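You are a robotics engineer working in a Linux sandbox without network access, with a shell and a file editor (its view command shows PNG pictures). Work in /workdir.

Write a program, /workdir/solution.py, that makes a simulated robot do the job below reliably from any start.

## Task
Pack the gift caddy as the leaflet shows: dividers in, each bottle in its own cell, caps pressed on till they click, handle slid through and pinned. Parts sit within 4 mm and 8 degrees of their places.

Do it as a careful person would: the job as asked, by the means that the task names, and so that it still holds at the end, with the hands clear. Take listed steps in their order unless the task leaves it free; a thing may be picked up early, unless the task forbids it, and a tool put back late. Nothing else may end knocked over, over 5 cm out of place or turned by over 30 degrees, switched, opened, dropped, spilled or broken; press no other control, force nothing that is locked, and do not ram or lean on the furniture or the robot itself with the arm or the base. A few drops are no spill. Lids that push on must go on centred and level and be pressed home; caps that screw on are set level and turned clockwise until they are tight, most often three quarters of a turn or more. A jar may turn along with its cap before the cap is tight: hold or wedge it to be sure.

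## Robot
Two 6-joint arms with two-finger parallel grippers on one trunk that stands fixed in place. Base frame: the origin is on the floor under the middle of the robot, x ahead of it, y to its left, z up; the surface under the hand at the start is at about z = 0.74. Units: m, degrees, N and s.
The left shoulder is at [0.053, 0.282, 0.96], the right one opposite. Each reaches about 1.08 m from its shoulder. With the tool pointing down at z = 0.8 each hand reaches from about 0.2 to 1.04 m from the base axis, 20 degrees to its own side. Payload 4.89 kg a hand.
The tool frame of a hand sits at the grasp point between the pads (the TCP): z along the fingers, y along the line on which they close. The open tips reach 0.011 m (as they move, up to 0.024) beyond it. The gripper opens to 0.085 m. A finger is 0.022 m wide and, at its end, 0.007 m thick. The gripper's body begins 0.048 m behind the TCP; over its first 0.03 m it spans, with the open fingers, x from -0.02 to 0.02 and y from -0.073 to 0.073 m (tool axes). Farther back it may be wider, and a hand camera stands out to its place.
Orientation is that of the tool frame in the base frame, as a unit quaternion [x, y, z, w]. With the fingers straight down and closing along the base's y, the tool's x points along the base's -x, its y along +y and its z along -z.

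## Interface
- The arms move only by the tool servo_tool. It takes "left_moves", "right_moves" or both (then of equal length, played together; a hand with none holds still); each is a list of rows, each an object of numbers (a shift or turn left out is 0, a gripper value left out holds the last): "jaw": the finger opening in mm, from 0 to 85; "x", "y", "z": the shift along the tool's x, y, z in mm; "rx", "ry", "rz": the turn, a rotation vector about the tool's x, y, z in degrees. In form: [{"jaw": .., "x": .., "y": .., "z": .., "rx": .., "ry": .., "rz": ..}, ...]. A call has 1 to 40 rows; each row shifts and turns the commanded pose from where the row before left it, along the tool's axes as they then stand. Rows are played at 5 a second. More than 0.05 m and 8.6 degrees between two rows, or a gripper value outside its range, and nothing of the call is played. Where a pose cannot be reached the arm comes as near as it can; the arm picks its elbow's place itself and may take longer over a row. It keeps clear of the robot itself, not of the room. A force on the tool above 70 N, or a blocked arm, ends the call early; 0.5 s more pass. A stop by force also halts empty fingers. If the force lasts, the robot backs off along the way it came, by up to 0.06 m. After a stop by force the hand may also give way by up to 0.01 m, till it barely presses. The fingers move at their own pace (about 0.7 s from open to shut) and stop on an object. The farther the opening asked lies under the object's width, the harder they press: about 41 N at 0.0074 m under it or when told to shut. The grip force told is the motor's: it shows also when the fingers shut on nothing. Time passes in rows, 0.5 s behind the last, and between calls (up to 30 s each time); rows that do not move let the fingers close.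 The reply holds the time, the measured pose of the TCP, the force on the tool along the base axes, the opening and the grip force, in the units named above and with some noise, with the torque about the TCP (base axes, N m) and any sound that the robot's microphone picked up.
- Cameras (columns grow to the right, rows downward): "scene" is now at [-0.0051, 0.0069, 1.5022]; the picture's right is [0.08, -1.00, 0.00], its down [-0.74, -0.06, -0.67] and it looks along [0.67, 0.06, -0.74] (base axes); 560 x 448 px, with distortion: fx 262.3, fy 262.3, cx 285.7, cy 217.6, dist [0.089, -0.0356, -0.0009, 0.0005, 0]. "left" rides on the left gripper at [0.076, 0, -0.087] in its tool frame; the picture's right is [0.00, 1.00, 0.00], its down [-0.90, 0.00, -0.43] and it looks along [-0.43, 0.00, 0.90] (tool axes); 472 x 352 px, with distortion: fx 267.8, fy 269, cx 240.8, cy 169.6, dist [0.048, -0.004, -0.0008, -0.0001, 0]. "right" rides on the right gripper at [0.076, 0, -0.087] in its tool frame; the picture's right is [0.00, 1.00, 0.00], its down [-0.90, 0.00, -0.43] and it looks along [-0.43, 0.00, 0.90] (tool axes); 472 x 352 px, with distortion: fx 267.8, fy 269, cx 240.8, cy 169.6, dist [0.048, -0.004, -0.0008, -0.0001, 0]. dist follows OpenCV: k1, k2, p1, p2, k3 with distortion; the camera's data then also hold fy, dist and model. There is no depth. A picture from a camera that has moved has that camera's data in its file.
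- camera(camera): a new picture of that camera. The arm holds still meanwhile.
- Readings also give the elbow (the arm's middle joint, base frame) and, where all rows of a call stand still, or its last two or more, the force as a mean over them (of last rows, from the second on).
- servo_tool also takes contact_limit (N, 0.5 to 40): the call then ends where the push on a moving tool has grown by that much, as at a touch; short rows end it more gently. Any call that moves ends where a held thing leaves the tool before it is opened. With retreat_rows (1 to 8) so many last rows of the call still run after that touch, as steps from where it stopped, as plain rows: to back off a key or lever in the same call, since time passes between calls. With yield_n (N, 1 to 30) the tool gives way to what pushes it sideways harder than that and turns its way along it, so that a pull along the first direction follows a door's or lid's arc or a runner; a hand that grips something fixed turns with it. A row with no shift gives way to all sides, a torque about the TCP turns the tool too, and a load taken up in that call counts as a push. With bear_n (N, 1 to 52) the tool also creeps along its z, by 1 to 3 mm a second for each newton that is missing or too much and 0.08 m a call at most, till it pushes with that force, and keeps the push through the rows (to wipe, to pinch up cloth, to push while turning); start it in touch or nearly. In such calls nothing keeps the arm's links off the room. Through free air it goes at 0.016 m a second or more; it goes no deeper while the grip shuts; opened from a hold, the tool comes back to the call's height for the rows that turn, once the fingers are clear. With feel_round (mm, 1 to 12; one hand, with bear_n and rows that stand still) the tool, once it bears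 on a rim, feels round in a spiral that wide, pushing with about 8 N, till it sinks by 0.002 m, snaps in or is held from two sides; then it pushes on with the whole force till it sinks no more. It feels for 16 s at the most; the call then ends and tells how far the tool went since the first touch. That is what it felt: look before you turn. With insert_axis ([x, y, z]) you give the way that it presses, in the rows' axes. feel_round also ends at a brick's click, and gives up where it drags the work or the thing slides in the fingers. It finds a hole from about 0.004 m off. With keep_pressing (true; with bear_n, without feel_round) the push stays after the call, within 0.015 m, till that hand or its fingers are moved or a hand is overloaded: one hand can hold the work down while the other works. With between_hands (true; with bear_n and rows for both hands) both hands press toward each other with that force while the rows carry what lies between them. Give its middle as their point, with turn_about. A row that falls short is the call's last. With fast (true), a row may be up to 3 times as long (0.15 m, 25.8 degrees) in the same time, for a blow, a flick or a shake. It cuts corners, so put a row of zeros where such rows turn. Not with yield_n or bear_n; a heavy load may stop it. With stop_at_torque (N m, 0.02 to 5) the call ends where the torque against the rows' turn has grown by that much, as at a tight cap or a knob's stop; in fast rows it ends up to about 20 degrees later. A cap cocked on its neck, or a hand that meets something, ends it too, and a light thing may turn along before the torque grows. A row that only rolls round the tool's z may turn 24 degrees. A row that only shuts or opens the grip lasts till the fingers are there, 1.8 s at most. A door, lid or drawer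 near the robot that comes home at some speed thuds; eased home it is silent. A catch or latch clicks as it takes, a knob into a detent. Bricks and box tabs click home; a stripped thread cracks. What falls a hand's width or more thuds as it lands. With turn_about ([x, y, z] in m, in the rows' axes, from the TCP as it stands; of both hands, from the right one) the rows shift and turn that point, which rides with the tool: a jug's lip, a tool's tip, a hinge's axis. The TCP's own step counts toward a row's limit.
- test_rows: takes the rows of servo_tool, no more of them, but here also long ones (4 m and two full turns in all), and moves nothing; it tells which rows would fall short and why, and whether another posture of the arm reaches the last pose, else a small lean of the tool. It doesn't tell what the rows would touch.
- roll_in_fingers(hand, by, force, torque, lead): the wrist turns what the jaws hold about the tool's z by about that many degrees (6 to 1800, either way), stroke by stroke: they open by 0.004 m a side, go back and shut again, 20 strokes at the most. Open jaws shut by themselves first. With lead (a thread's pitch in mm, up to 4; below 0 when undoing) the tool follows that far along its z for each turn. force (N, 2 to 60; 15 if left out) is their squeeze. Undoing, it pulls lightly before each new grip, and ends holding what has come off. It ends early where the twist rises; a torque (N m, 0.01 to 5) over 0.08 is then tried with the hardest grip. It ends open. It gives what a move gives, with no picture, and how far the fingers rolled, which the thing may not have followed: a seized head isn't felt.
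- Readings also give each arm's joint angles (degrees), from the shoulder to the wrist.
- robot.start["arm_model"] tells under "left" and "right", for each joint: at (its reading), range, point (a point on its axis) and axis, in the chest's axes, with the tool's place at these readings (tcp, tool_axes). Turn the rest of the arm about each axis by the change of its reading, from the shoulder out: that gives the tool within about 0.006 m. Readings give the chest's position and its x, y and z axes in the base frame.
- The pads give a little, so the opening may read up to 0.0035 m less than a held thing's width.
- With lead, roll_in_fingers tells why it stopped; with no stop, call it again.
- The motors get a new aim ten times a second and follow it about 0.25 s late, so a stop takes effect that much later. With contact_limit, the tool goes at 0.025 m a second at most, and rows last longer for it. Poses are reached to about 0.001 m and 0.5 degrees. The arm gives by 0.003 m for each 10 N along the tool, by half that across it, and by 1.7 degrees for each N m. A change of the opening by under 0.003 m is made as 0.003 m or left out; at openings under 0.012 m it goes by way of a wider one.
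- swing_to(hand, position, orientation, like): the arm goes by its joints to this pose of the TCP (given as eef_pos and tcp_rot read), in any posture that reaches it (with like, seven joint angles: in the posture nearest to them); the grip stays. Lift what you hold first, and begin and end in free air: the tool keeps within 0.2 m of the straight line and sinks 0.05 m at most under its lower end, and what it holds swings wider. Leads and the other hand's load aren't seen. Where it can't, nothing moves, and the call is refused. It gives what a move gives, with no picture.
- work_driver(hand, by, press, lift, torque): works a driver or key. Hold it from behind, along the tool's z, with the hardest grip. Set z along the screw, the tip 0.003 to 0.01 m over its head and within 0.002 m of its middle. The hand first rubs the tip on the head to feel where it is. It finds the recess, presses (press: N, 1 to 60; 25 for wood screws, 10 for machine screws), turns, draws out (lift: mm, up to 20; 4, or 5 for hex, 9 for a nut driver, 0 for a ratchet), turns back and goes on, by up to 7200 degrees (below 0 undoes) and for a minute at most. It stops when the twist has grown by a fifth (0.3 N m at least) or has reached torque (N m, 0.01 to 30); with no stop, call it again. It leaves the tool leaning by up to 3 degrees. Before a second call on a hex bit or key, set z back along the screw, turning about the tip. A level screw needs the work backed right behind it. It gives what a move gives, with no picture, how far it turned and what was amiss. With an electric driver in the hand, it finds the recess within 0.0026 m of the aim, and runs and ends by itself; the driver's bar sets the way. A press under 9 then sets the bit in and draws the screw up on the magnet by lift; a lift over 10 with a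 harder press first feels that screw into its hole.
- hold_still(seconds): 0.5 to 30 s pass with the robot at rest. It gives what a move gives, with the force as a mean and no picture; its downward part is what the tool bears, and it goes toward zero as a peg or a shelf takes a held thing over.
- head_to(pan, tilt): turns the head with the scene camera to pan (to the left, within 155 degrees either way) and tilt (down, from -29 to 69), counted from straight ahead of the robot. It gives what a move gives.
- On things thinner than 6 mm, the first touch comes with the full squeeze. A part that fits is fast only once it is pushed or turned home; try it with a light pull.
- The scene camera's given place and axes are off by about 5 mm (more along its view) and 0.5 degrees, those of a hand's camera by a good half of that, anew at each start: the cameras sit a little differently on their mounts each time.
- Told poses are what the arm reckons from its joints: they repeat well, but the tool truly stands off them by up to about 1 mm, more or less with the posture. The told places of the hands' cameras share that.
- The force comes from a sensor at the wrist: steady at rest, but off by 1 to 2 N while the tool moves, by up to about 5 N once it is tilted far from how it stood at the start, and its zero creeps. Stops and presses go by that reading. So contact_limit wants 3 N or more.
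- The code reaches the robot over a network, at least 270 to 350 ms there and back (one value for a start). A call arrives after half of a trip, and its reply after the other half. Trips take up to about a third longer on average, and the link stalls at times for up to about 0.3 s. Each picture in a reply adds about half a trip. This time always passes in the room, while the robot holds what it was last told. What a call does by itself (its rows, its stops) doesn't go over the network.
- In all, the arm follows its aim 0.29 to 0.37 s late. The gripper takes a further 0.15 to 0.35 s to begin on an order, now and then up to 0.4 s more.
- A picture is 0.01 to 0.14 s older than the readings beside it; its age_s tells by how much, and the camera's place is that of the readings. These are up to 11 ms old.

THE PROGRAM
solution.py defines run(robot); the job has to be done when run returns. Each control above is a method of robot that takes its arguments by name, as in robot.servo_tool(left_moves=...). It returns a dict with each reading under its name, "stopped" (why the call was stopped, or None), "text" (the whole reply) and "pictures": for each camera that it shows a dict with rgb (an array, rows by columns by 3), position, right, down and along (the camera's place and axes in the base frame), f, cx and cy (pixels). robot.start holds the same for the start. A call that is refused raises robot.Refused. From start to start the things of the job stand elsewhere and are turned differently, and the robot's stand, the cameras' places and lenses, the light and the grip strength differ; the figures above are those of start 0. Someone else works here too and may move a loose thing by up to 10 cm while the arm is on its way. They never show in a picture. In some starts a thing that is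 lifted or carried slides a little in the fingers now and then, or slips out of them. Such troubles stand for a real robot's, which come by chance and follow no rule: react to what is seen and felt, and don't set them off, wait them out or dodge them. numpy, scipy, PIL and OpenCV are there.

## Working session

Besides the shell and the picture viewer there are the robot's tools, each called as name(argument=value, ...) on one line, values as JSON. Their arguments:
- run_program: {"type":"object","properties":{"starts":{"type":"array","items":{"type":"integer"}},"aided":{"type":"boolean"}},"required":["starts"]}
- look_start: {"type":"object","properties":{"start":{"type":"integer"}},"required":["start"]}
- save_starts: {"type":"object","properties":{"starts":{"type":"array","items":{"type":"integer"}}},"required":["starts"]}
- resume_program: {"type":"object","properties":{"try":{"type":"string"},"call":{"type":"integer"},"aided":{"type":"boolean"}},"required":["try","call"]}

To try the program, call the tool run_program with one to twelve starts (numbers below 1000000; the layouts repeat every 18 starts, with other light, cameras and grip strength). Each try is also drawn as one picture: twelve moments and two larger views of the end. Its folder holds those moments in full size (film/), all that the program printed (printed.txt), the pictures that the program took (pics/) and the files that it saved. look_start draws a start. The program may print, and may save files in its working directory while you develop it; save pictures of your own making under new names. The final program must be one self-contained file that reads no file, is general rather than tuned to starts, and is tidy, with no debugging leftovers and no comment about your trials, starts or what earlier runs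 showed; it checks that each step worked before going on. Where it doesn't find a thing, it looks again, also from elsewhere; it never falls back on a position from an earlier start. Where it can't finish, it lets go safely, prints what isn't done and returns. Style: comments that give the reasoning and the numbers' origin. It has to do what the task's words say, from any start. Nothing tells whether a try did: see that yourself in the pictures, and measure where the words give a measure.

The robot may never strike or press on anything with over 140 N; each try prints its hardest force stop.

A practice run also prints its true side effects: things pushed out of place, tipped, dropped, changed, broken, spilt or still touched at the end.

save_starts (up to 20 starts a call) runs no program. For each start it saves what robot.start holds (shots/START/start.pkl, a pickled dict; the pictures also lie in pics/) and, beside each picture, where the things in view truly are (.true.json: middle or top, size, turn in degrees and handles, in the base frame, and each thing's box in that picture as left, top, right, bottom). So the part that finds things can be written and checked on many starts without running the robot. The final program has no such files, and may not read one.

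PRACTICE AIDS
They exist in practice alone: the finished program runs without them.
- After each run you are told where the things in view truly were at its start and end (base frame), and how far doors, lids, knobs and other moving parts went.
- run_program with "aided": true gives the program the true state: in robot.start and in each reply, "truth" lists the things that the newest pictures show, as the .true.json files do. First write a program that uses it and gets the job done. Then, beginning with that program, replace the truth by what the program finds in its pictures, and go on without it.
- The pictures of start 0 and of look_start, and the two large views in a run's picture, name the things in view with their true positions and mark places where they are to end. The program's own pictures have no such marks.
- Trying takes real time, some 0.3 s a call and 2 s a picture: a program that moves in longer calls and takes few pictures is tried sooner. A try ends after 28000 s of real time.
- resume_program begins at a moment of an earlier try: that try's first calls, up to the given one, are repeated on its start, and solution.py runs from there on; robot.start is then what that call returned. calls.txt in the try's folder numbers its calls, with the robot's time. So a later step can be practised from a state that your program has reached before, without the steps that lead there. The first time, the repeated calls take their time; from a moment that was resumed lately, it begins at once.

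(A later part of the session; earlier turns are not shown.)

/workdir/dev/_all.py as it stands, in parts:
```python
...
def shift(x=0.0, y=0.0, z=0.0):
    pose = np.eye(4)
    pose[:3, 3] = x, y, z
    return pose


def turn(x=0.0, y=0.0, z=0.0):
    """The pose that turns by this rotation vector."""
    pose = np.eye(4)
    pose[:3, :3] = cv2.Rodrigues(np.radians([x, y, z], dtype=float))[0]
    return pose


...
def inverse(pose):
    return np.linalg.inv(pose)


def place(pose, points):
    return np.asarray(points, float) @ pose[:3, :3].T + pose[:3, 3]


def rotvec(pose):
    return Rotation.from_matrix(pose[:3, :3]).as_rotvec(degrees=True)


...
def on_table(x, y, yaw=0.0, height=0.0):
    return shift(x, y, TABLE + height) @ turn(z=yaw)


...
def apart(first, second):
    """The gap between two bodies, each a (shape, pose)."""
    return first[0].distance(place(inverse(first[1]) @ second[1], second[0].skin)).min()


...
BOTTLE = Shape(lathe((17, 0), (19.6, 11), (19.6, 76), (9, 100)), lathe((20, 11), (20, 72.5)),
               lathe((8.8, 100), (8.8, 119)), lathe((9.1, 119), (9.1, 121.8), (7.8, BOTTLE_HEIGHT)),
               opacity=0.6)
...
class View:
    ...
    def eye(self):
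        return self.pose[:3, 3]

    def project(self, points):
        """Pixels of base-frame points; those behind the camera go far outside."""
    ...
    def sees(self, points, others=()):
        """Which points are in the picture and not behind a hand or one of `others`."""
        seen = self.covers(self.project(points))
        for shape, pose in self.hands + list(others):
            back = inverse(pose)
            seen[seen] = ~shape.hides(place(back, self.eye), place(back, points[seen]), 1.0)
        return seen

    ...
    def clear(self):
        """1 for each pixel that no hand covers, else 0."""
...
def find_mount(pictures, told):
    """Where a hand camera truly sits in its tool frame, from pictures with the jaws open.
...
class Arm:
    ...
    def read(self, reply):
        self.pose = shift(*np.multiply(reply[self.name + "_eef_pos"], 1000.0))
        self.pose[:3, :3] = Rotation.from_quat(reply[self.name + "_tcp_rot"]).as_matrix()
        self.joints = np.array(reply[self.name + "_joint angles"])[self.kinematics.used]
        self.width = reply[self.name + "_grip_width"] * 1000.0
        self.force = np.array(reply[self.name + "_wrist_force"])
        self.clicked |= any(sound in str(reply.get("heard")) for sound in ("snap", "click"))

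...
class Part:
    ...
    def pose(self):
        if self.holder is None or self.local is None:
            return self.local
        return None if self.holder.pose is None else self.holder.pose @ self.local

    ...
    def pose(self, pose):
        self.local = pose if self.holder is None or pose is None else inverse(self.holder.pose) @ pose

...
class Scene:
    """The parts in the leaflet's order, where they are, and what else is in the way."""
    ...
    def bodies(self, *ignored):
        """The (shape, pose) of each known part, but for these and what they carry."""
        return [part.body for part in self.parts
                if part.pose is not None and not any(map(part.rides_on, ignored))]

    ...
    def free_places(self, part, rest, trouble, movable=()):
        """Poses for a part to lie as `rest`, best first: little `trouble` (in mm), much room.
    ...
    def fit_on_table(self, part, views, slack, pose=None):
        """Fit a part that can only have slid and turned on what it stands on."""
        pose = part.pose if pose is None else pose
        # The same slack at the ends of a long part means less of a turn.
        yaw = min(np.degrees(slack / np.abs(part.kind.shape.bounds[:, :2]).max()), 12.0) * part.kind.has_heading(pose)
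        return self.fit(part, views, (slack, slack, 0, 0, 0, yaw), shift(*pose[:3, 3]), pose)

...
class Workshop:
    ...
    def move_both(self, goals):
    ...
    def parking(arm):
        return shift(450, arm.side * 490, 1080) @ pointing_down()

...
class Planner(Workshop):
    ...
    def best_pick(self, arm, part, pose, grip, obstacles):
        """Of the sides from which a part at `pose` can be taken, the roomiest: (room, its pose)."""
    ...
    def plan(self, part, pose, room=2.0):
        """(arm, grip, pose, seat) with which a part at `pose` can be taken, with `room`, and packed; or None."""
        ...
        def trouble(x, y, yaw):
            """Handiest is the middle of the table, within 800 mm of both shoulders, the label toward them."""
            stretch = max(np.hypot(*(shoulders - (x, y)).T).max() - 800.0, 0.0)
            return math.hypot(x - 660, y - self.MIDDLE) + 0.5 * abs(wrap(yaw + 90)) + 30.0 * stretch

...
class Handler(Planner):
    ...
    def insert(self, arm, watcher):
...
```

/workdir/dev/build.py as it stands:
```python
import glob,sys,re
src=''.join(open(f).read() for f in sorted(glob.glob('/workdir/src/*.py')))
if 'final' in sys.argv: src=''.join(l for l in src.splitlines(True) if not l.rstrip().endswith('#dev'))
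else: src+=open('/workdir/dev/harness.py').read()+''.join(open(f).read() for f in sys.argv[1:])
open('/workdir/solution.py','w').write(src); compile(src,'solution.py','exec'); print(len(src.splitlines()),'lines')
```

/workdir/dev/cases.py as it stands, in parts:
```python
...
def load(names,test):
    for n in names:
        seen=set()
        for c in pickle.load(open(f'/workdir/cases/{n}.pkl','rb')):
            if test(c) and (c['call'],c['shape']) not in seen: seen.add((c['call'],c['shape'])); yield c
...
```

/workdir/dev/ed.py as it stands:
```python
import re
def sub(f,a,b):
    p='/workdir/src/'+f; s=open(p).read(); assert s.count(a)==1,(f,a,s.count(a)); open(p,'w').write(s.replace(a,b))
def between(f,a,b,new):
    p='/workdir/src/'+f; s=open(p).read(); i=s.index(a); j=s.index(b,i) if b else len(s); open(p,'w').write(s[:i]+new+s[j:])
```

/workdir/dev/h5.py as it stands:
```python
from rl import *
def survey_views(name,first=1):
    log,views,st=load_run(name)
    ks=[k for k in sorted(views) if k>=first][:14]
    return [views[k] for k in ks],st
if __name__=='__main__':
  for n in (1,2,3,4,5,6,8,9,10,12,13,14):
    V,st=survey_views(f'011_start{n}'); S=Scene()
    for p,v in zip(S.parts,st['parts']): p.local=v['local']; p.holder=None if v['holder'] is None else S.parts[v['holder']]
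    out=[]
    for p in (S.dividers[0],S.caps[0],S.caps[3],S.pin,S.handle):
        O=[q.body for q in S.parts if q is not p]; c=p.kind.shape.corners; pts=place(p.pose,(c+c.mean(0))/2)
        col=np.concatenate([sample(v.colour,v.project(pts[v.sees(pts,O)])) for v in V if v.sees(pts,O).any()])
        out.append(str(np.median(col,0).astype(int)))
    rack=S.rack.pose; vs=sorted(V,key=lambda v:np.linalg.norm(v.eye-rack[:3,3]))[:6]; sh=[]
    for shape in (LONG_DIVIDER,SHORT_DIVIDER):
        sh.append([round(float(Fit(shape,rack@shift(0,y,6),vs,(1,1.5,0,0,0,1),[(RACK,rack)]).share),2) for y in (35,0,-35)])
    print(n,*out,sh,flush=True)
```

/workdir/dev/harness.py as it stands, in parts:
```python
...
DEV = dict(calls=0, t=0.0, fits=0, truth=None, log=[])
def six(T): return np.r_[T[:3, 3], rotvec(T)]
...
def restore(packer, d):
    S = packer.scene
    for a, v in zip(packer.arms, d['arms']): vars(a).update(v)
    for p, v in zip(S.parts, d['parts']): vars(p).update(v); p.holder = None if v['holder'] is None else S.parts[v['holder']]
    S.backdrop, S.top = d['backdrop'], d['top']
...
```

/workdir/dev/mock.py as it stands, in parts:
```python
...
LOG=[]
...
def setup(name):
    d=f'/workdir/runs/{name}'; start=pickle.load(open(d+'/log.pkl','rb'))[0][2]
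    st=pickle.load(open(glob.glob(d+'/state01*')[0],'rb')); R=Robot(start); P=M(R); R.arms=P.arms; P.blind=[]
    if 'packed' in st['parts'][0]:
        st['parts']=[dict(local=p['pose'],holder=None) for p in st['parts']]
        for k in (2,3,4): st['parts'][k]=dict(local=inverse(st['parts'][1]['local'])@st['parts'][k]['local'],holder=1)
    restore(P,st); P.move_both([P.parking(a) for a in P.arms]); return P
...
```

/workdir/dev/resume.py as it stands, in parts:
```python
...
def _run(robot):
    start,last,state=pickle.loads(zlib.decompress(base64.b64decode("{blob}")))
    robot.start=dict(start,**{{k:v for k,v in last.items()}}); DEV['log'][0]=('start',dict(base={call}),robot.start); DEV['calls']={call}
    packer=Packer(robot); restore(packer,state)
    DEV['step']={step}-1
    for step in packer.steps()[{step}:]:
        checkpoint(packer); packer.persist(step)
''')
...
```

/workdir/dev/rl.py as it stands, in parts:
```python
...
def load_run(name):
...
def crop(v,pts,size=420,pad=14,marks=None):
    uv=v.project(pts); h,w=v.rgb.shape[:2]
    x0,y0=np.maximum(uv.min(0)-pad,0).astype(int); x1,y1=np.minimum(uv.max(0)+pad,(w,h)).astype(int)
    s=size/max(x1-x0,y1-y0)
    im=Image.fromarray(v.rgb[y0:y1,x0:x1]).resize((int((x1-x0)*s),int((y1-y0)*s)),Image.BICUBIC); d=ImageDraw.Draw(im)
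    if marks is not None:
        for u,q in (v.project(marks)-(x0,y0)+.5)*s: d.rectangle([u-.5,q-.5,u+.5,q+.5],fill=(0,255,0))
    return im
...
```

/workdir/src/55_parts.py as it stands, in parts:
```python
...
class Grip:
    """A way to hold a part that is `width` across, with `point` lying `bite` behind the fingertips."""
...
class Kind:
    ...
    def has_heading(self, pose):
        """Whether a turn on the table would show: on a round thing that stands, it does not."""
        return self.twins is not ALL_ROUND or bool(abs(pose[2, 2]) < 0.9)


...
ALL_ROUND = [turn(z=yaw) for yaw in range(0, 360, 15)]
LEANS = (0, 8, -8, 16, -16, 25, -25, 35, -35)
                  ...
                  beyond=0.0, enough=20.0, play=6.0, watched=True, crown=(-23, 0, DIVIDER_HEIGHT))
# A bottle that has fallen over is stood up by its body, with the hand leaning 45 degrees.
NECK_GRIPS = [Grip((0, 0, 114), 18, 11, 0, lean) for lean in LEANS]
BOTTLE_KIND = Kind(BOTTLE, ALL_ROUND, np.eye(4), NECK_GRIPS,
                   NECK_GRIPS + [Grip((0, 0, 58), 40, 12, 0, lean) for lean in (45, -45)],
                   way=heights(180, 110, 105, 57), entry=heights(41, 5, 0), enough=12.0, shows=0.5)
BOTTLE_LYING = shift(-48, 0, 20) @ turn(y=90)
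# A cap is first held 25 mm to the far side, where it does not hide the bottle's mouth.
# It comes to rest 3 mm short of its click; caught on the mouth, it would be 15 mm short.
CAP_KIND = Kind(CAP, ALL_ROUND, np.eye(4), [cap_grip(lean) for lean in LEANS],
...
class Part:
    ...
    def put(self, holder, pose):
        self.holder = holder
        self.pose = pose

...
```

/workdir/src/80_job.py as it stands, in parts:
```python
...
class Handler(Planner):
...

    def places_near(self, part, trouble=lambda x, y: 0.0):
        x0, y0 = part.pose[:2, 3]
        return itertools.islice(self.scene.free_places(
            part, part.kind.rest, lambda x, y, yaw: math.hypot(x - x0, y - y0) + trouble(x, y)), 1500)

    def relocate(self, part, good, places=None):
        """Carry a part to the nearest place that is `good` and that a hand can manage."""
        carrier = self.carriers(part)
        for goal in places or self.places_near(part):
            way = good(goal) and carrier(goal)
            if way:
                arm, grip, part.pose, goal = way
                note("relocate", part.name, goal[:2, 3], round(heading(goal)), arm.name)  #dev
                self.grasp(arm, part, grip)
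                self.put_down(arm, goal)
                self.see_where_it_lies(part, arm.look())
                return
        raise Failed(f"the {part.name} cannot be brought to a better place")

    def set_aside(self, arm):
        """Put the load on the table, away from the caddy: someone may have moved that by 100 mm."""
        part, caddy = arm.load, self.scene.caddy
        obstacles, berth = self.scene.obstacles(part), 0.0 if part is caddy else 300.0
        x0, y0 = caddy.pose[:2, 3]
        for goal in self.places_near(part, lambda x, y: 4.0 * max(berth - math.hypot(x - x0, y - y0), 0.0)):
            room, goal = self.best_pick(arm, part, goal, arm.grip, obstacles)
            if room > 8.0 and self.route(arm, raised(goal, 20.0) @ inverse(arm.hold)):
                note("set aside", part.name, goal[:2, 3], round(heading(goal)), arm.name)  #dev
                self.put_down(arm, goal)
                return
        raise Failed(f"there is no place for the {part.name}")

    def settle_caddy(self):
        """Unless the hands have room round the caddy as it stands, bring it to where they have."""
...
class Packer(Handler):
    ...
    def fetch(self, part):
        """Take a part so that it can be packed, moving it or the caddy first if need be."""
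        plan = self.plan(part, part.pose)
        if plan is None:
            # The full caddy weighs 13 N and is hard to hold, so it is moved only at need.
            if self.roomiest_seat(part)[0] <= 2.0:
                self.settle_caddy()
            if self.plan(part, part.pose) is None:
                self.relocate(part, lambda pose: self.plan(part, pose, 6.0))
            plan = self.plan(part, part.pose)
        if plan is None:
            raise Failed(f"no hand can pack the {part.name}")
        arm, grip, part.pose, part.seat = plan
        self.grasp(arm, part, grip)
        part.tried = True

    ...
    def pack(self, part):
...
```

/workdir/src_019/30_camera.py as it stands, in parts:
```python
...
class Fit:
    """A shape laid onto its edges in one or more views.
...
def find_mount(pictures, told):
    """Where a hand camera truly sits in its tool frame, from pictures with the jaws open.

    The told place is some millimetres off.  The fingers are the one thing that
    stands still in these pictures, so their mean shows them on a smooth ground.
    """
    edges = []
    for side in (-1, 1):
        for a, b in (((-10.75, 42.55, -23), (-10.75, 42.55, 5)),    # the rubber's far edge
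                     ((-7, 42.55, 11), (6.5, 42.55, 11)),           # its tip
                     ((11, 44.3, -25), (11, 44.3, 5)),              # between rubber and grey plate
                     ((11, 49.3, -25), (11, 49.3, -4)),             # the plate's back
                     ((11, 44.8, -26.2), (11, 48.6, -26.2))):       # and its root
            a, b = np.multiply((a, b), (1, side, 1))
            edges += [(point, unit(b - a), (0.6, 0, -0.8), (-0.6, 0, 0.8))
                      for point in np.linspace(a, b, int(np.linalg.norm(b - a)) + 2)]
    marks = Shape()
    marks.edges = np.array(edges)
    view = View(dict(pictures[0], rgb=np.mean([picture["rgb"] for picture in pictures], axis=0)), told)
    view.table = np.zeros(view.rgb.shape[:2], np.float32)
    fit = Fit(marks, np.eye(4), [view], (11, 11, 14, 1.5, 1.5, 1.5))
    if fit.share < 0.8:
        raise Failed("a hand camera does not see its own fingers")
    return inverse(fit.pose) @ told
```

```bash
cd /workdir/dev && cat rl.py | head -40; cat > h7.py <<'EOF'
from h5 import *
import _all
for n in sys.argv[1:]:
    log,views,st=load_run(n)
    V,st=survey_views(n); S=Scene()
    for p,v in zip(S.parts,st['parts']): p.local=v['local']; p.holder=None if v['holder'] is None else S.parts[v['holder']]
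    for a in st['arms']: print('mount corr',six(inverse(a['told_mount'])@a['mount']).round(2))
    for p in [S.caddy]+[c for c in S.caps if c.pose is not None][:3]:
        print(n,p.name,p.pose[:2,3])
        for k,v in enumerate(V):
            if np.linalg.norm(v.eye-p.pose[:3,3])<560 and v.sees(p.pose[None,:3,3],S.bodies(p))[0]:
                f=S.fit_on_table(p,[v],6.0); print('   ',k,'LR'[k%2],v.eye.round(),round(f.share,2),f.count,(f.pose-p.pose)[:2,3].round(1))
EOF
python3 h7.py 019_start67 2>&1 | cut -c1-150
```

```text
"""load a run: views with calibrated mounts"""
import sys,glob,pickle,os
sys.path.insert(0,'/workdir/dev')
from lib import *
import _all
_all.note=lambda *a:None
_all.show=lambda *a:None
def load_run(name):
    d=f'/workdir/runs/{name}'
    log=pickle.load(open(d+'/log.pkl','rb'))
    states=sorted(glob.glob(d+'/state*.pkl'))
    st=[s for s in (pickle.load(open(f,'rb')) for f in states) if s['arms'][0].get('mount') is not None][0]
    views={}; last=log[0][2]
    for i,(n,kw,r) in enumerate(log):
        if n=='camera':
            h=kw['camera']
            if h=='scene': continue
            a=st['arms'][h=='right']; p=r['pictures'][h]
            tool=told_pose(p)@inverse(a['told_mount'])
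            v=View(p,tool@a['mount'],a['gains'],[(finger_shape(min(max(round(last[h+'_grip_width']*1000),0),85)),tool)]); v.tool=tool; v.hand=h
            views[i]=v
        elif 'left_eef_pos' in r: last=r
    return log,views,st
def crop(v,pts,size=420,pad=14,marks=None):
    uv=v.project(pts); h,w=v.rgb.shape[:2]
    x0,y0=np.maximum(uv.min(0)-pad,0).astype(int); x1,y1=np.minimum(uv.max(0)+pad,(w,h)).astype(int)
    s=size/max(x1-x0,y1-y0)
    im=Image.fromarray(v.rgb[y0:y1,x0:x1]).resize((int((x1-x0)*s),int((y1-y0)*s)),Image.BICUBIC); d=ImageDraw.Draw(im)
    if marks is not None:
        for u,q in (v.project(marks)-(x0,y0)+.5)*s: d.rectangle([u-.5,q-.5,u+.5,q+.5],fill=(0,255,0))
    return im
def overlay(v,shape,pose,size=420,pad=14):
    o=Outline(shape,pose,v,[],5.0,[np.eye(4)])
    return crop(v,place(pose,shape.corners),size,pad,place(pose,o.points))
mount corr [ 0.73 -3.51  4.46 -0.03 -0.13 -0.65]
mount corr [-1.7   4.88 -2.92 -0.3  -0.02 -0.02]
019_start67 caddy [798.96 220.59]
    0 L [ 554.  330. 1204.] 0.92 361 [-1.1 -2. ]
    2 L [ 599.  253. 1183.] 0.94 322 [ 0.2 -0.6]
    4 L [ 740.  293. 1197.] 0.9 472 [ 0.7 -0.4]
    6 L [ 853.  302. 1199.] 0.95 569 [-0.6  0.5]
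    8 L [ 695.  300. 1165.] 0.93 562 [-1.7 -3. ]
    10 L [ 700.  375. 1194.] 0.89 421 [-3.2 -1.3]
    12 L [ 585.  397. 1130.] 0.87 485 [-3.8 -1.1]
019_start67 cap [620.15 -92.34]
    1 R [ 561. -181. 1210.] 0.88 136 [ 0.4 -0.3]
    3 R [ 598. -105. 1191.] 1.0 124 [-0.1 -1. ]
    5 R [ 739. -150. 1203.] 0.95 150 [ 0.5 -1.3]
    11 R [ 700. -218. 1200.] 0.95 152 [-0.   0.2]
    13 R [ 588. -245. 1140.] 0.91 148 [-0.  0.]
019_start67 cap [ 824.52 -124.17]
    1 R [ 561. -181. 1210.] 0.98 163 [-0.1  0.4]
    3 R [ 598. -105. 1191.] 0.96 157 [-0.7 -0.4]
    5 R [ 739. -150. 1203.] 0.86 129 [ 0.7 -0.3]
    7 R [ 847. -156. 1203.] 1.0 124 [-0.6 -0.1]
    9 R [ 699. -152. 1173.] 0.88 139 [0.2 0.6]
    11 R [ 700. -218. 1200.] 0.89 143 [-0.6  0.7]
    13 R [ 588. -245. 1140.] 0.97 161 [-0.9  1. ]
019_start67 cap [792.67 -74.7 ]
    1 R [ 561. -181. 1210.] 0.97 159 [-0.2  0.3]
    3 R [ 598. -105. 1191.] 0.97 130 [-0.8 -0.5]
    5 R [ 739. -150. 1203.] 0.82 124 [ 0.1 -0.5]
    7 R [ 847. -156. 1203.] 0.83 128 [-0.3 -0.4]
    9 R [ 699. -152. 1173.] 0.92 145 [0.1 0.2]
    11 R [ 700. -218. 1200.] 0.92 149 [-0.6  0.5]
    13 R [ 588. -245. 1140.] 0.98 162 [-0.8  0.7]
```

```bash
cd /workdir/dev && cat > h8.py <<'EOF'
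"""per-arm multi-view consistency of the mount; best extra rotation about the fingers"""
from h5 import *
import _all
from scipy.optimize import least_squares
out={}
for n in sys.argv[1:]:
    log,views,st=load_run(n)
    V,st=survey_views(n); S=Scene()
    for p,v in zip(S.parts,st['parts']): p.local=v['local']; p.holder=None if v['holder'] is None else S.parts[v['holder']]
    parts=[p for p in [S.caddy,S.rack,S.handle]+S.caps+S.bottles if p.pose is not None]
    for h,a in zip(('left','right'),st['arms']):
        obs=[]
        for i,p in enumerate(parts):
            for v in V:
                if v.hand==h and np.linalg.norm(v.eye-p.pose[:3,3])<600 and v.sees(p.pose[None,:3,3],S.bodies(p))[0]:
                    f=S.fit_on_table(p,[v],6.0)
                    if f.share>0.8 and f.count>60:
                        c=place(f.pose,p.kind.shape.corners.mean(0)); obs.append((i,v.tool,place(inverse(v.pose),c),c[2]))
        ids=np.array([o[0] for o in obs])
        def res(x):
            M=shift(z=-8)@turn(*x)@shift(z=8)@a['mount']; P=[]
            for i,tool,loc,z in obs:
                c=tool@M; d=c[:3,:3]@loc; P.append((c[:3,3]+d*(z-c[2,3])/d[2])[:2])
            P=np.array(P)
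            for i in set(ids): P[ids==i]-=P[ids==i].mean(0)
            return P.ravel()
        r=least_squares(res,np.zeros(3),loss='soft_l1',diff_step=None,x_scale=0.1)
        print(n,h,len(obs),'corr',rotvec(a['mount']@inverse(a['told_mount'])).round(2).tolist(),'extra',r.x.round(2).tolist(),'rms',res(np.zeros(3)).std().round(2),'->',res(r.x).std().round(2),flush=True)
EOF
(python3 h8.py 019_start67 019_start50 019_start51 019_start53 019_start55 019_start57 > /tmp/a1.txt 2>&1 &); python3 h8.py 019_start58 019_start59 019_start61 019_start64 019_start65 019_start66 > /tmp/a2.txt 2>&1; sleep 10; cat /tmp/a1.txt /tmp/a2.txt
```

```text
019_start67 left 34 corr [0.4, -0.03, -0.54] extra [-0.34, 0.04, 0.03] rms 1.56 -> 0.37
019_start67 right 59 corr [0.03, -0.3, -0.0] extra [0.06, 0.09, -0.01] rms 0.63 -> 0.42
019_start50 left 26 corr [-0.08, -0.07, -0.31] extra [0.02, -0.06, -0.04] rms 0.43 -> 0.36
019_start50 right 66 corr [-0.16, 0.28, -0.05] extra [0.03, 0.02, 0.07] rms 0.47 -> 0.41
019_start58 left 22 corr [-0.32, -0.05, -0.09] extra [0.04, -0.02, 0.01] rms 0.34 -> 0.28
019_start58 right 59 corr [-0.21, -0.15, -0.15] extra [-0.02, -0.03, 0.0] rms 0.64 -> 0.6
019_start59 left 41 corr [0.03, 0.15, 0.37] extra [0.03, 0.01, 0.01] rms 0.49 -> 0.46
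019_start59 right 48 corr [-0.05, -0.14, 0.27] extra [0.02, 0.04, 0.04] rms 0.48 -> 0.41
019_start61 left 42 corr [-0.21, -0.4, -0.08] extra [-0.03, 0.01, 0.14] rms 0.35 -> 0.25
019_start61 right 58 corr [-0.09, 0.15, -0.06] extra [-0.01, 0.09, 0.15] rms 0.56 -> 0.24
019_start64 left 24 corr [-0.06, 0.15, -0.29] extra [-0.01, 0.05, 0.12] rms 0.4 -> 0.25
019_start64 right 67 corr [0.08, -0.19, 0.13] extra [0.04, 0.08, 0.06] rms 0.53 -> 0.29
019_start65 left 35 corr [-0.35, -0.31, 0.05] extra [-0.06, 0.02, 0.01] rms 0.37 -> 0.24
019_start65 right 62 corr [-0.13, 0.01, 0.03] extra [-0.01, 0.03, -0.0] rms 0.52 -> 0.48
019_start66 left 37 corr [-0.13, -0.19, 0.05] extra [0.01, 0.02, 0.07] rms 0.41 -> 0.36
019_start66 right 51 corr [-0.15, 0.09, -0.22] extra [-0.01, 0.01, 0.09] rms 0.31 -> 0.27
```

```bash
sleep 30; cat /tmp/a1.txt | tail -8; cd /workdir/dev; cat > h9.py <<'EOF'
from h5 import *
import _all
n=sys.argv[1]; log,views,st=load_run(n)
pics=[log[0][2]['pictures']['left']]+[r['pictures']['left'] for nm,kw,r in log[1:22] if nm=='camera' and kw['camera']=='left']
a=st['arms'][0]; F=_all.Fit; got=[]
class G(F):
    def __init__(s,*x,**k): F.__init__(s,*x,**k); got.append(s)
_all.Fit=G
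m=_all.find_mount(pics,a['told_mount']); f=got[-1]; print(f.share,f.count,f.spread.round(2))
o=f.outlines[0]; v=o.view; uv=v.project(place(f.pose,o.points)); ims=[]
for side in (uv[:,0]<236,uv[:,0]>236):
    x0,y0=(uv[side].min(0)-12).astype(int); x1,y1=(uv[side].max(0)+12).astype(int); s=6
    im=Image.fromarray(v.rgb.astype(np.uint8)).crop((x0,y0,x1,y1)).resize(((x1-x0)*s,(y1-y0)*s),Image.BICUBIC); d=ImageDraw.Draw(im)
    for (u,w),k in zip((uv[side]-(x0,y0)+.5)*s,f.hits[side]): d.rectangle([u-1,w-1,u+1,w+1],fill=(0,255,0) if k else (255,0,0))
    ims.append(im)
W=Image.new('RGB',(sum(i.width for i in ims),max(i.height for i in ims))); W.paste(ims[0],(0,0)); W.paste(ims[1],(ims[0].width,0)); W.save('/workdir/pics/a.png')
EOF
python3 h9.py 019_start67
```

```text
019_start67 left 34 corr [0.4, -0.03, -0.54] extra [-0.34, 0.04, 0.03] rms 1.56 -> 0.37
019_start67 right 59 corr [0.03, -0.3, -0.0] extra [0.06, 0.09, -0.01] rms 0.63 -> 0.42
019_start50 left 26 corr [-0.08, -0.07, -0.31] extra [0.02, -0.06, -0.04] rms 0.43 -> 0.36
019_start50 right 66 corr [-0.16, 0.28, -0.05] extra [0.03, 0.02, 0.07] rms 0.47 -> 0.41
0.919047619047619 193 [0.11 0.2  0.34 0.2  0.42 0.32]
```

View /workdir/pics/a.png

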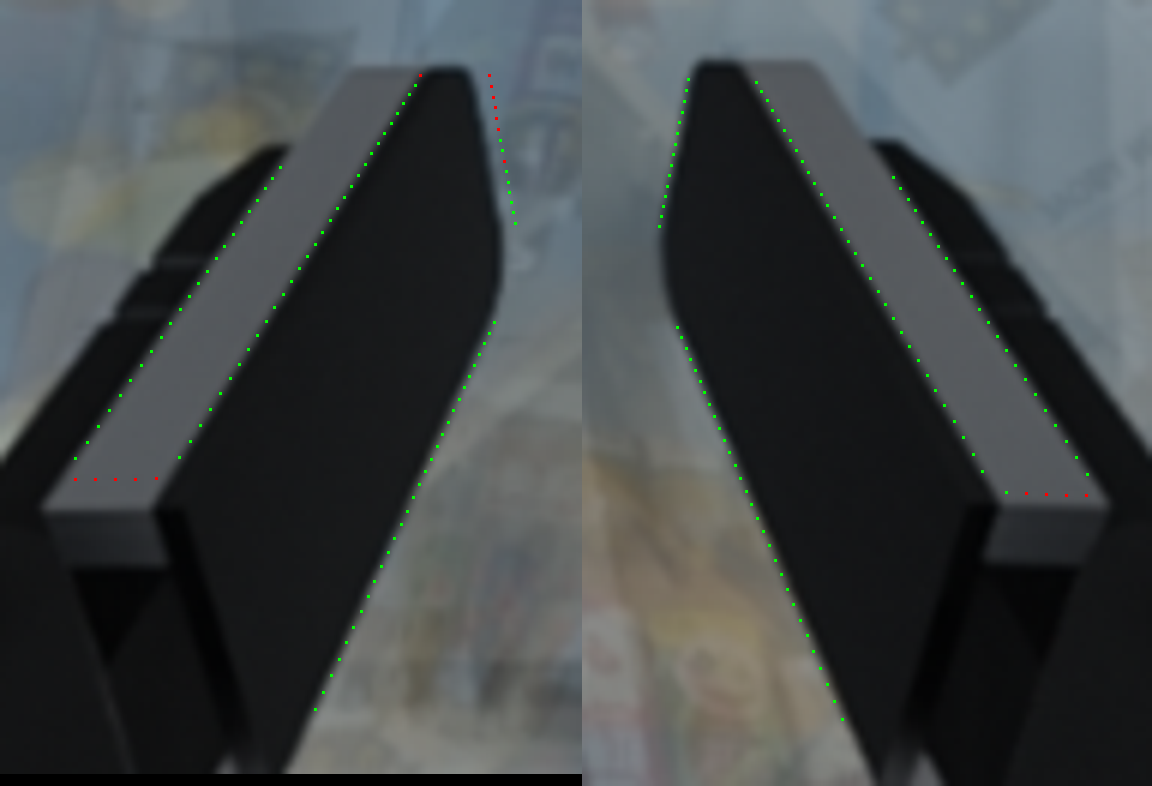

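```bash
cat /tmp/a1.txt | tail -8; ps aux | grep h8 | head
```

```text
019_start67 left 34 corr [0.4, -0.03, -0.54] extra [-0.34, 0.04, 0.03] rms 1.56 -> 0.37
019_start67 right 59 corr [0.03, -0.3, -0.0] extra [0.06, 0.09, -0.01] rms 0.63 -> 0.42
019_start50 left 26 corr [-0.08, -0.07, -0.31] extra [0.02, -0.06, -0.04] rms 0.43 -> 0.36
019_start50 right 66 corr [-0.16, 0.28, -0.05] extra [0.03, 0.02, 0.07] rms 0.47 -> 0.41
agent    10285  0.0  0.0   4320  2652 ?        S    14:45   0:00 grep h8
```

```bash
cd /workdir/dev; cat > h10.py <<'EOF'
from h5 import *
import _all,gc
F=_all.Fit; got=[]
class G(F):
    def __init__(s,*x,**k): F.__init__(s,*x,**k); got.append((s,x))
_all.Fit=G
for d in sorted(glob.glob('/workdir/runs/01[589]_start*')):
    log=pickle.load(open(d+'/log.pkl','rb')); st=pickle.load(open(glob.glob(d+'/state01*')[0],'rb')); s=os.path.basename(d)
    for h,a in zip(('left','right'),st['arms']):
        pics=[log[0][2]['pictures'][h]]+[r['pictures'][h] for nm,kw,r in log[1:22] if nm=='camera' and kw['camera']==h]
        m=_all.find_mount(pics,a['told_mount']); f,(marks,_,V,_)=got[-1]
        g=F(marks,f.pose,V,(3,3,3,1,1,1))
        k=F(marks,F(marks,np.eye(4),V,(11,11,14,0,0,0)).pose,V,(2,2,2,1,1,1))
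        s+=f' | {f.share:.2f} {g.share:.2f} {np.abs(rotvec(inverse(f.pose)@g.pose)).max():.2f}  {k.share:.2f} {np.abs(rotvec(inverse(f.pose)@k.pose)).max():.2f}'
    print(s,flush=True); del log; got.clear(); gc.collect()
EOF
python3 h10.py
```

```text
015_start18 | 1.00 1.00 0.01  1.00 0.01 | 1.00 1.00 0.01  1.00 0.01
015_start19 | 1.00 1.00 0.00  1.00 0.00 | 1.00 1.00 0.01  1.00 0.01
015_start21 | 1.00 1.00 0.01  0.61 0.05 | 1.00 1.00 0.00  1.00 0.01
015_start25 | 1.00 1.00 0.01  1.00 0.01 | 1.00 1.00 0.01  1.00 0.02
015_start28 | 1.00 1.00 0.02  1.00 0.02 | 1.00 1.00 0.01  1.00 0.01
015_start29 | 1.00 1.00 0.02  1.00 0.02 | 1.00 1.00 0.01  0.80 0.04
015_start30 | 1.00 1.00 0.02  0.71 0.09 | 1.00 1.00 0.02  1.00 0.01
015_start31 | 1.00 1.00 0.01  1.00 0.01 | 1.00 1.00 0.00  1.00 0.01
015_start33 | 1.00 1.00 0.01  1.00 0.02 | 1.00 1.00 0.01  1.00 0.01
015_start34 | 1.00 1.00 0.02  1.00 0.02 | 1.00 1.00 0.00  1.00 0.01
015_start35 | 1.00 1.00 0.01  1.00 0.01 | 1.00 1.00 0.01  1.00 0.01
015_start41 | 1.00 1.00 0.02  1.00 0.02 | 1.00 1.00 0.02  1.00 0.02
018_start19 | 1.00 1.00 0.00  1.00 0.00 | 1.00 1.00 0.01  1.00 0.02
018_start34 | 1.00 1.00 0.02  1.00 0.02 | 1.00 1.00 0.00  1.00 0.01
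018_start35 | 1.00 1.00 0.01  1.00 0.01 | 1.00 1.00 0.01  1.00 0.01
018_start36 | 1.00 1.00 0.01  0.76 0.12 | 1.00 1.00 0.01  0.72 0.07
018_start38 | 1.00 1.00 0.03  0.73 0.20 | 1.00 1.00 0.02  1.00 0.03
018_start39 | 1.00 1.00 0.01  1.00 0.01 | 1.00 1.00 0.01  1.00 0.01
018_start40 | 1.00 1.00 0.00  1.00 0.01 | 1.00 1.00 0.01  1.00 0.02
018_start42 | 1.00 1.00 0.02  1.00 0.02 | 1.00 1.00 0.02  0.88 0.10
018_start44 | 1.00 1.00 0.00  1.00 0.00 | 1.00 1.00 0.01  1.00 0.01
018_start45 | 1.00 1.00 0.01  0.71 0.21 | 1.00 1.00 0.01  1.00 0.01
018_start48 | 1.00 1.00 0.02  1.00 0.03 | 1.00 1.00 0.02  1.00 0.02
018_start49 | 1.00 1.00 0.01  1.00 0.02 | 1.00 1.00 0.01  1.00 0.01
019_start50 | 1.00 1.00 0.01  1.00 0.01 | 1.00 1.00 0.01  1.00 0.04
019_start51 | 1.00 1.00 0.01  1.00 0.01 | 1.00 1.00 0.01  1.00 0.01
019_start53 | 1.00 1.00 0.01  1.00 0.01 | 1.00 1.00 0.01  1.00 0.02
019_start55 | 1.00 1.00 0.01  1.00 0.01 | 1.00 1.00 0.01  1.00 0.01
019_start57 | 1.00 1.00 0.02  1.00 0.02 | 1.00 1.00 0.01  0.98 0.10
019_start58 | 1.00 1.00 0.01  1.00 0.01 | 1.00 1.00 0.01  1.00 0.01
019_start59 | 1.00 1.00 0.01  1.00 0.01 | 1.00 1.00 0.01  0.90 0.04
019_start61 | 1.00 1.00 0.02  1.00 0.03 | 1.00 1.00 0.01  0.70 0.14
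019_start64 | 1.00 1.00 0.01  1.00 0.01 | 1.00 1.00 0.01  1.00 0.01
019_start65 | 1.00 1.00 0.02  1.00 0.02 | 1.00 1.00 0.00  1.00 0.01
019_start66 | 1.00 1.00 0.03  0.85 0.06 | 1.00 1.00 0.01  1.00 0.01
019_start67 | 0.92 1.00 0.37  1.00 0.39 | 1.00 1.00 0.02  1.00 0.02
```

```bash
cd /workdir && python3 - <<'EOF'
import sys; sys.path.insert(0,'dev')
from ed import *
sub('30_camera.py','''    fit = Fit(marks, np.eye(4), [view], (11, 11, 14, 1.5, 1.5, 1.5))
''','''    rough = Fit(marks, np.eye(4), [view], (11, 11, 14, 1.5, 1.5, 1.5))
    # So wide a search may settle a few pixels beside the edges; a narrow one sets that right.
    fit = max(rough, Fit(marks, rough.pose, [view], (3, 3, 3, 1, 1, 1)), key=lambda fit: fit.share)
''')
EOF
python3 dev/pp.py 019_start65 2 F7 F8 F9 F11; python3 -c "
from PIL import Image; im=Image.open('/workdir/pics/a.png'); print(im.size)"
```

```text
(1286, 806)
```

View /workdir/pics/a.png

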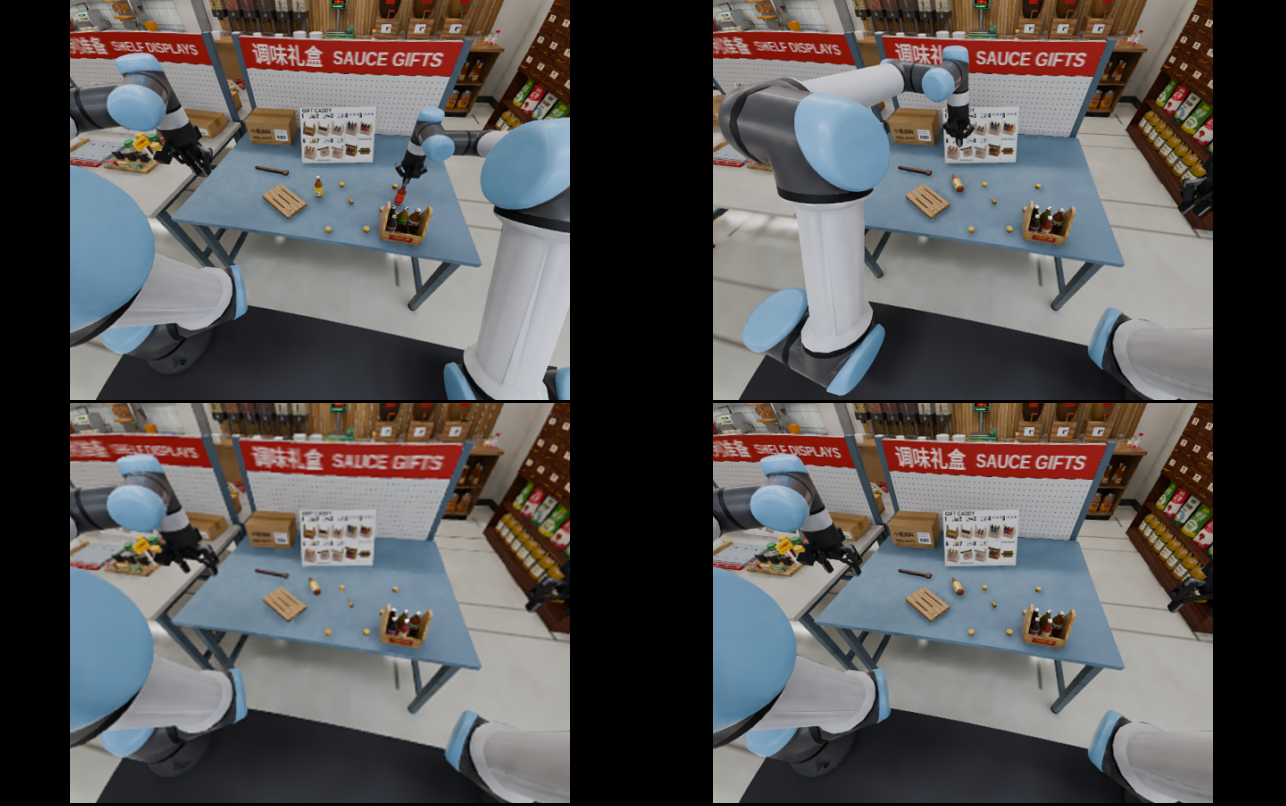

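```bash
cd /workdir && for d in runs/01[14589]_start*; do s=$(grep -h "slipped out" $d/log.txt | sed 's/.*TROUBLE the //; s/ slipped.*//' | tr '\n' ';'); [ -n "$s" ] && echo "$(basename $d): $s"; done; ls -d runs/01[14589]_start* | wc -l; cat dev/mock.py | head -70
```

```text
011_start3: red bottle;short divider;
011_start4: long divider;
014_start20: caddy;
014_start23: blue bottle;
015_start18: blue bottle;
015_start25: pin;
015_start28: red bottle;
015_start30: handle;
015_start33: green bottle;
018_start42: blue bottle;
018_start45: red bottle;
018_start48: pin;
018_start49: handle;
019_start57: long divider;
019_start59: handle;
019_start61: blue bottle;
019_start65: red bottle;yellow bottle;
52
"""kinematic mock with perfect sight: checks planning only.  mock.py RUN..."""
import sys,os,glob; sys.path.insert(0,'/workdir'); os.system('python3 /workdir/dev/build.py >/dev/null')
import solution
from solution import *
V='-v' in sys.argv
solution.note=(lambda *a:print(*a)) if V else (lambda *a:LOG.append(' '.join(map(str,a))))
LOG=[]
class Robot:
    class Refused(Exception): pass
    def __init__(s,start): s.start=start; s.t=0
    def servo_tool(s,**kw):
        r=dict(stopped=None,text='',heard='snap'); n=0
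        for a in s.arms:
            T,j,w=a.pose,a.joints,a.width
            for row in kw.get(a.name+'_moves',[]):
                six_=[row.get(k,0) for k in('x','y','z','rx','ry','rz')]; m=3 if kw.get('fast') else 1
                assert np.linalg.norm(six_[:3])<=50*m and np.linalg.norm(six_[3:])<=8.6*m,row
                T=T@nudge(six_); j=a.kinematics.solve(T,j); n+=1
                assert j is not None and a.kinematics.margin(j)>-6,('reach',j)
                if 'jaw' in row: w=row['jaw'] if row['jaw'] else (a.want.width if hasattr(a,'want') else 0)
            J=np.zeros(7); J[a.kinematics.used]=j
            r.update({a.name+'_eef_pos':T[:3,3]/1000,a.name+'_tcp_rot':Rotation.from_matrix(T[:3,:3]).as_quat(),a.name+'_joint angles':J,a.name+'_grip_width':w/1000,a.name+'_wrist_force':[0,0,0]})
        s.t+=n/5+1
        return r
class M(Packer):
    def see_seated(s,*a): return 0
    def see_where_it_lies(s,*a): return 0
    def views_of_caddy(s,*a): return []
    def see_load(s,*a): pass
    def grasp(s,arm,part,grip): arm.want=grip; super().grasp(arm,part,grip); del arm.want
    def persist(s,step): return step()
    def post_watcher(s,arm,part,grip):
        w=super().post_watcher(arm,part,grip)
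        if w is None and part.kind.watched: s.blind.append(part.name)
        return w
Arm.look=lambda s:None
Scene.fit=lambda s,part,*a,**k:type('F',(),dict(pose=part.pose,share=1,expected=99))
def setup(name):
    d=f'/workdir/runs/{name}'; start=pickle.load(open(d+'/log.pkl','rb'))[0][2]
    st=pickle.load(open(glob.glob(d+'/state01*')[0],'rb')); R=Robot(start); P=M(R); R.arms=P.arms; P.blind=[]
    if 'packed' in st['parts'][0]:
        st['parts']=[dict(local=p['pose'],holder=None) for p in st['parts']]
        for k in (2,3,4): st['parts'][k]=dict(local=inverse(st['parts'][1]['local'])@st['parts'][k]['local'],holder=1)
    restore(P,st); P.move_both([P.parking(a) for a in P.arms]); return P
if __name__=='__main__':
  for name in [a for a in sys.argv[1:] if a!='-v']:
    P=setup(name); t=time.time(); LOG.clear(); res='ok'; c0=P.scene.caddy.pose; ts=[]
    try:
        for n,step in list(enumerate(P.steps()))[1:]: t1=time.time(); step(); ts.append(time.time()-t1)
    except (Failed,AssertionError) as e: res=f'FAIL step {n}: {e!r}'[:120]+' | '+(LOG or [''])[-1]
    c=P.scene.caddy.pose
    print(name,res,'| caddy',c0[:2,3].round(),round(heading(c0)),'->',c[:2,3].round(),round(heading(c)),'moved',[l.split()[1] for l in LOG if l.startswith('reloc')],'blind',P.blind,f'cpu {time.time()-t:.0f} ({max(ts or [0]):.0f}) sim {P.robot.t:.0f}',flush=True)
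```

```bash
cd /workdir && grep -n "slipped" -B6 runs/011_start4/log.txt | cut -c1-140 | head -12; grep -n "slipped" -B8 runs/016_start21/log.txt | cut -c1-140 | head -14; python3 - <<'EOF'
from PIL import Image; import glob
ims=[Image.open(sorted(glob.glob(f'/workdir/runs/{d}/film/*'))[-1]).convert('RGB').crop((150,90,500,290)).resize((700,400),Image.BICUBIC) for d in ('011_start4','016_start21')]
W=Image.new('RGB',(1400,400)); [W.paste(i,(700*k,0)) for k,i in enumerate(ims)]; W.save('/workdir/pics/a.png')
EOF
```

```text
46-[22 26s]   travel left [533.9 279.  869.6] room 40 h 140 False
47-[24 57s]     fit1 rack 1.00/95 moved [ 0.3 -0.2  0.   0.   0.   0.1] spread [0.1 0.1 0.  0.  0.  0.1]
48-[24 57s]     fit2 long divider 0.75/149 moved [-0.2  0.3  0.   0.   0.   0.4] spread [0.4 0.1 0.  0.  0.  0.1]
49-[27 64s]   grasp [ 0.1 -0.3 -0.2  0.1 -0.1  0.1] w 3.9 [ 0.1  1.  -0.2]
50-[28 65s]   travel left [679.3 107.8 983.8] room 18 h 190 False
51-[29 69s]    stop left stopped in row 15 (left hand): the held thing left the tool; the commanded  [ 0.1  1.5 -1. ]
52:[29 69s] TROUBLE the long divider slipped out of the fingers
9-[66 152s]   travel right [ 557.6 -166.5  940.9] room 40 h 185 False [0. 0.]
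10-[68 156s]     fit3 caddy 0.37/93 moved [ 2.9 -4.5  0.1  0.1 -0.3 -3.1] spread [0.4 0.6 1.9 0.3 0.2 0.4]
11-[68 156s] TROUBLE the caddy is not where it was
12-[71 156s]   travel left [ 450.  490. 1080.] room 26 h 230 False [0. 0.]
13-[71 156s]   travel right [ 450. -490. 1080.] room 40 h 185 False [0. 0.]
14-[71 156s]   travel right [ 450. -490. 1080.] room 40 h 185 False [0. 0.]
15-[72 161s]   travel left [ 450.  490. 1080.] room 26 h 230 False [0. 0.]
16-[86 180s]    said ['heard: thud']
17:[86 180s] TROUBLE the long divider slipped out of the fingers
```

View /workdir/pics/a.png

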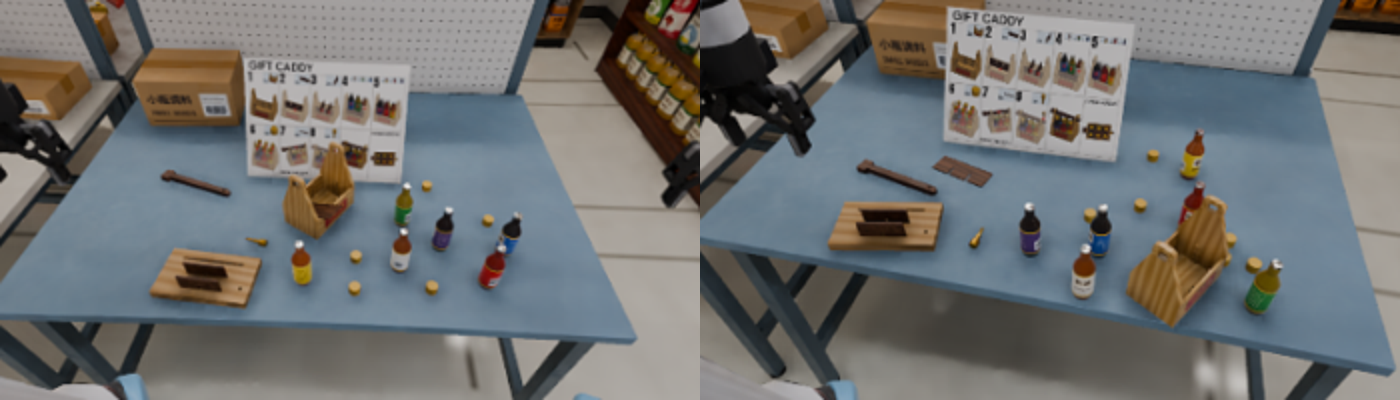

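```bash
cd /workdir && python3 - <<'EOF'
import sys; sys.path.insert(0,'dev')
from ed import *
sub('55_parts.py','''# A bottle that has fallen over is stood up by its body, with the hand leaning 45 degrees.
NECK_GRIPS = [Grip((0, 0, 114), 18, 11, 0, lean) for lean in LEANS]
BOTTLE_KIND = Kind(BOTTLE, ALL_ROUND, np.eye(4), NECK_GRIPS,
                   NECK_GRIPS + [Grip((0, 0, 58), 40, 12, 0, lean) for lean in (45, -45)],
''','''# A bottle that has fallen over is stood up by its body, with the hand leaning 45 degrees
# toward its neck.  From straight above it can only be moved as it lies.
NECK_GRIPS = [Grip((0, 0, 114), 18, 11, 0, lean) for lean in LEANS]
RAISING_GRIPS = [Grip((0, 0, 58), 40, 12, 0, lean) for lean in (45, -45)]
LYING_GRIPS = [Grip((0, 0, z), width, 11, 0, lean)
               for z, width in ((48, 40), (25, 40), (110, 18)) for lean in (90, -90, 115, -115)]
BOTTLE_KIND = Kind(BOTTLE, ALL_ROUND, np.eye(4), NECK_GRIPS, NECK_GRIPS + RAISING_GRIPS + LYING_GRIPS,
''')
sub('80_job.py','''    def places_near(self, part, trouble=lambda x, y: 0.0):
        x0, y0 = part.pose[:2, 3]
        return itertools.islice(self.scene.free_places(
            part, part.kind.rest, lambda x, y, yaw: math.hypot(x - x0, y - y0) + trouble(x, y)), 1500)
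''','''    def places_near(self, part, rest, trouble=lambda x, y: 0.0):
        x0, y0 = part.pose[:2, 3]
        return itertools.islice(self.scene.free_places(
            part, rest, lambda x, y, yaw: math.hypot(x - x0, y - y0) + trouble(x, y)), 1500)
''')
sub('80_job.py','for goal in places or self.places_near(part):','for goal in places or self.places_near(part, part.kind.rest):')
sub('80_job.py','''        for goal in self.places_near(part, lambda x, y: 4.0 * max(berth - math.hypot(x - x0, y - y0), 0.0)):
''','''        rest = BOTTLE_LYING if arm.grip in LYING_GRIPS else part.kind.rest
        for goal in self.places_near(part, rest, lambda x, y: 4.0 * max(berth - math.hypot(x - x0, y - y0), 0.0)):
''')
sub('80_job.py','''    def set_aside(self, arm):
''','''    def turn_fallen(self, bottle):
        """If no hand can get at a fallen bottle from the side of its neck, lay it so that one can."""
        obstacles = self.scene.obstacles(bottle)

        def room(pose):
            return max(self.best_pick(arm, bottle, pose, grip, obstacles)[0]
                       for arm in self.arms for grip in RAISING_GRIPS)

        if room(bottle.pose) < 5.0:
            self.relocate(bottle, lambda pose: room(pose) > 10.0, self.places_near(bottle, BOTTLE_LYING))

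    def set_aside(self, arm):
''')
sub('80_job.py','''                self.settle_caddy()
            if self.plan(part, part.pose) is None:
''','''                self.settle_caddy()
            if part.kind is BOTTLE_KIND and part.kind.has_heading(part.pose):
                self.turn_fallen(part)
            if self.plan(part, part.pose) is None:
''')
s=open('dev/resume.py').read()
s=s.replace("log=pickle.load","opts=dict(a.split('=') for a in sys.argv[3:] if '=' in a); sys.argv=[a for a in sys.argv if '=' not in a]; call=int(opts.get('call',call))\nlog=pickle.load",1)
s=s.replace("    DEV['step']={step}-1\n","    DEV['step']={step}-1\n    for i in [{opts.get('lost','')}]: packer.scene.parts[i].put(None,None); packer.scene.parts[i].tried=True\n")
open('dev/resume.py','w').write(s)
EOF
cat > dev/m2.py <<'EOF'
"""m2.py RUN STEP N : random fallen poses of that step's bottle, planning only"""
from mock import *
import random
name,step,N=sys.argv[1],int(sys.argv[2]),int(sys.argv[3]); rng=random.Random(step)
d=f'/workdir/runs/{name}'; st=pickle.load(open(glob.glob(d+f'/state{step:02d}*')[0],'rb'))
P=setup(name); S=P.scene; k=0
while k<N:
    for a in P.arms: a.load=None
    restore(P,st); P.move_both([P.parking(a) for a in P.arms]); b=S.bottles[step-6]
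    u=rng.random()**2; c=(1-u)*b.pose[:2,3]+u*S.caddy.pose[:2,3]+[rng.gauss(0,50),rng.gauss(0,50)]
    pose=on_table(*c,rng.uniform(-180,180))@BOTTLE_LYING
    g=min(apart(o,(BOTTLE,pose)) for o in S.bodies(b))
    if g<0 or not 480<c[0]<950: continue
    k+=1; b.pose=pose; LOG.clear(); t=time.time(); res='ok'
    try: P.pack(b)
    except (Failed,AssertionError) as e: res=f'FAIL {e!r}'[:100]
    print(name,c.round(),'neck',round(math.degrees(math.atan2(pose[1,2],pose[0,2]))),'gap',round(g),res,len([l for l in LOG if l.startswith('reloc')]),f'{time.time()-t:.0f}s',flush=True)
EOF
cd dev; (python3 m2.py 019_start65 11 12 > /tmp/a1.txt 2>&1 &); sleep 2; timeout 500 python3 m2.py 019_start61 7 12 > /tmp/a2.txt 2>&1; cat /tmp/a1.txt /tmp/a2.txt
```

```text
019_start65 [572.  50.] neck -12 gap 13 ok 1 6s
019_start65 [642.  55.] neck 4 gap 27 ok 1 5s
019_start65 [653.  -2.] neck -71 gap 1 ok 2 5s
019_start65 [737.  95.] neck -165 gap 18 ok 1 4s
019_start65 [767. 166.] neck -159 gap 76 ok 1 6s
019_start65 [705. 168.] neck -13 gap 35 ok 1 6s
019_start65 [642.  28.] neck -80 gap 5 ok 2 6s
019_start65 [700. 173.] neck -155 gap 42 ok 1 5s
019_start65 [539.   4.] neck -41 gap 28 ok 1 5s
019_start65 [650. 104.] neck -83 gap 24 ok 1 5s
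019_start65 [709. 187.] neck -158 gap 33 ok 1 5s
019_start65 [638. -13.] neck -19 gap 3 ok 1 4s
019_start61 [912.   1.] neck -154 gap 15 FAIL Failed('no hand can take the green bottle where it is') 0 9s
019_start61 [872. -49.] neck -147 gap 31 ok 2 12s
019_start61 [867. -81.] neck -100 gap 69 ok 1 12s
019_start61 [876. -81.] neck -37 gap 49 ok 2 19s
019_start61 [848. -52.] neck -106 gap 45 ok 2 13s
019_start61 [823.  26.] neck 72 gap 18 ok 2 11s
019_start61 [857. -87.] neck -4 gap 33 ok 2 12s
019_start61 [ 847. -131.] neck 26 gap 36 ok 2 12s
019_start61 [837. -74.] neck 73 gap 39 ok 2 11s
019_start61 [902. -64.] neck -78 gap 48 ok 1 8s
019_start61 [856. -67.] neck -14 gap 29 ok 2 14s
019_start61 [897. -46.] neck 97 gap 3 ok 2 13s
```

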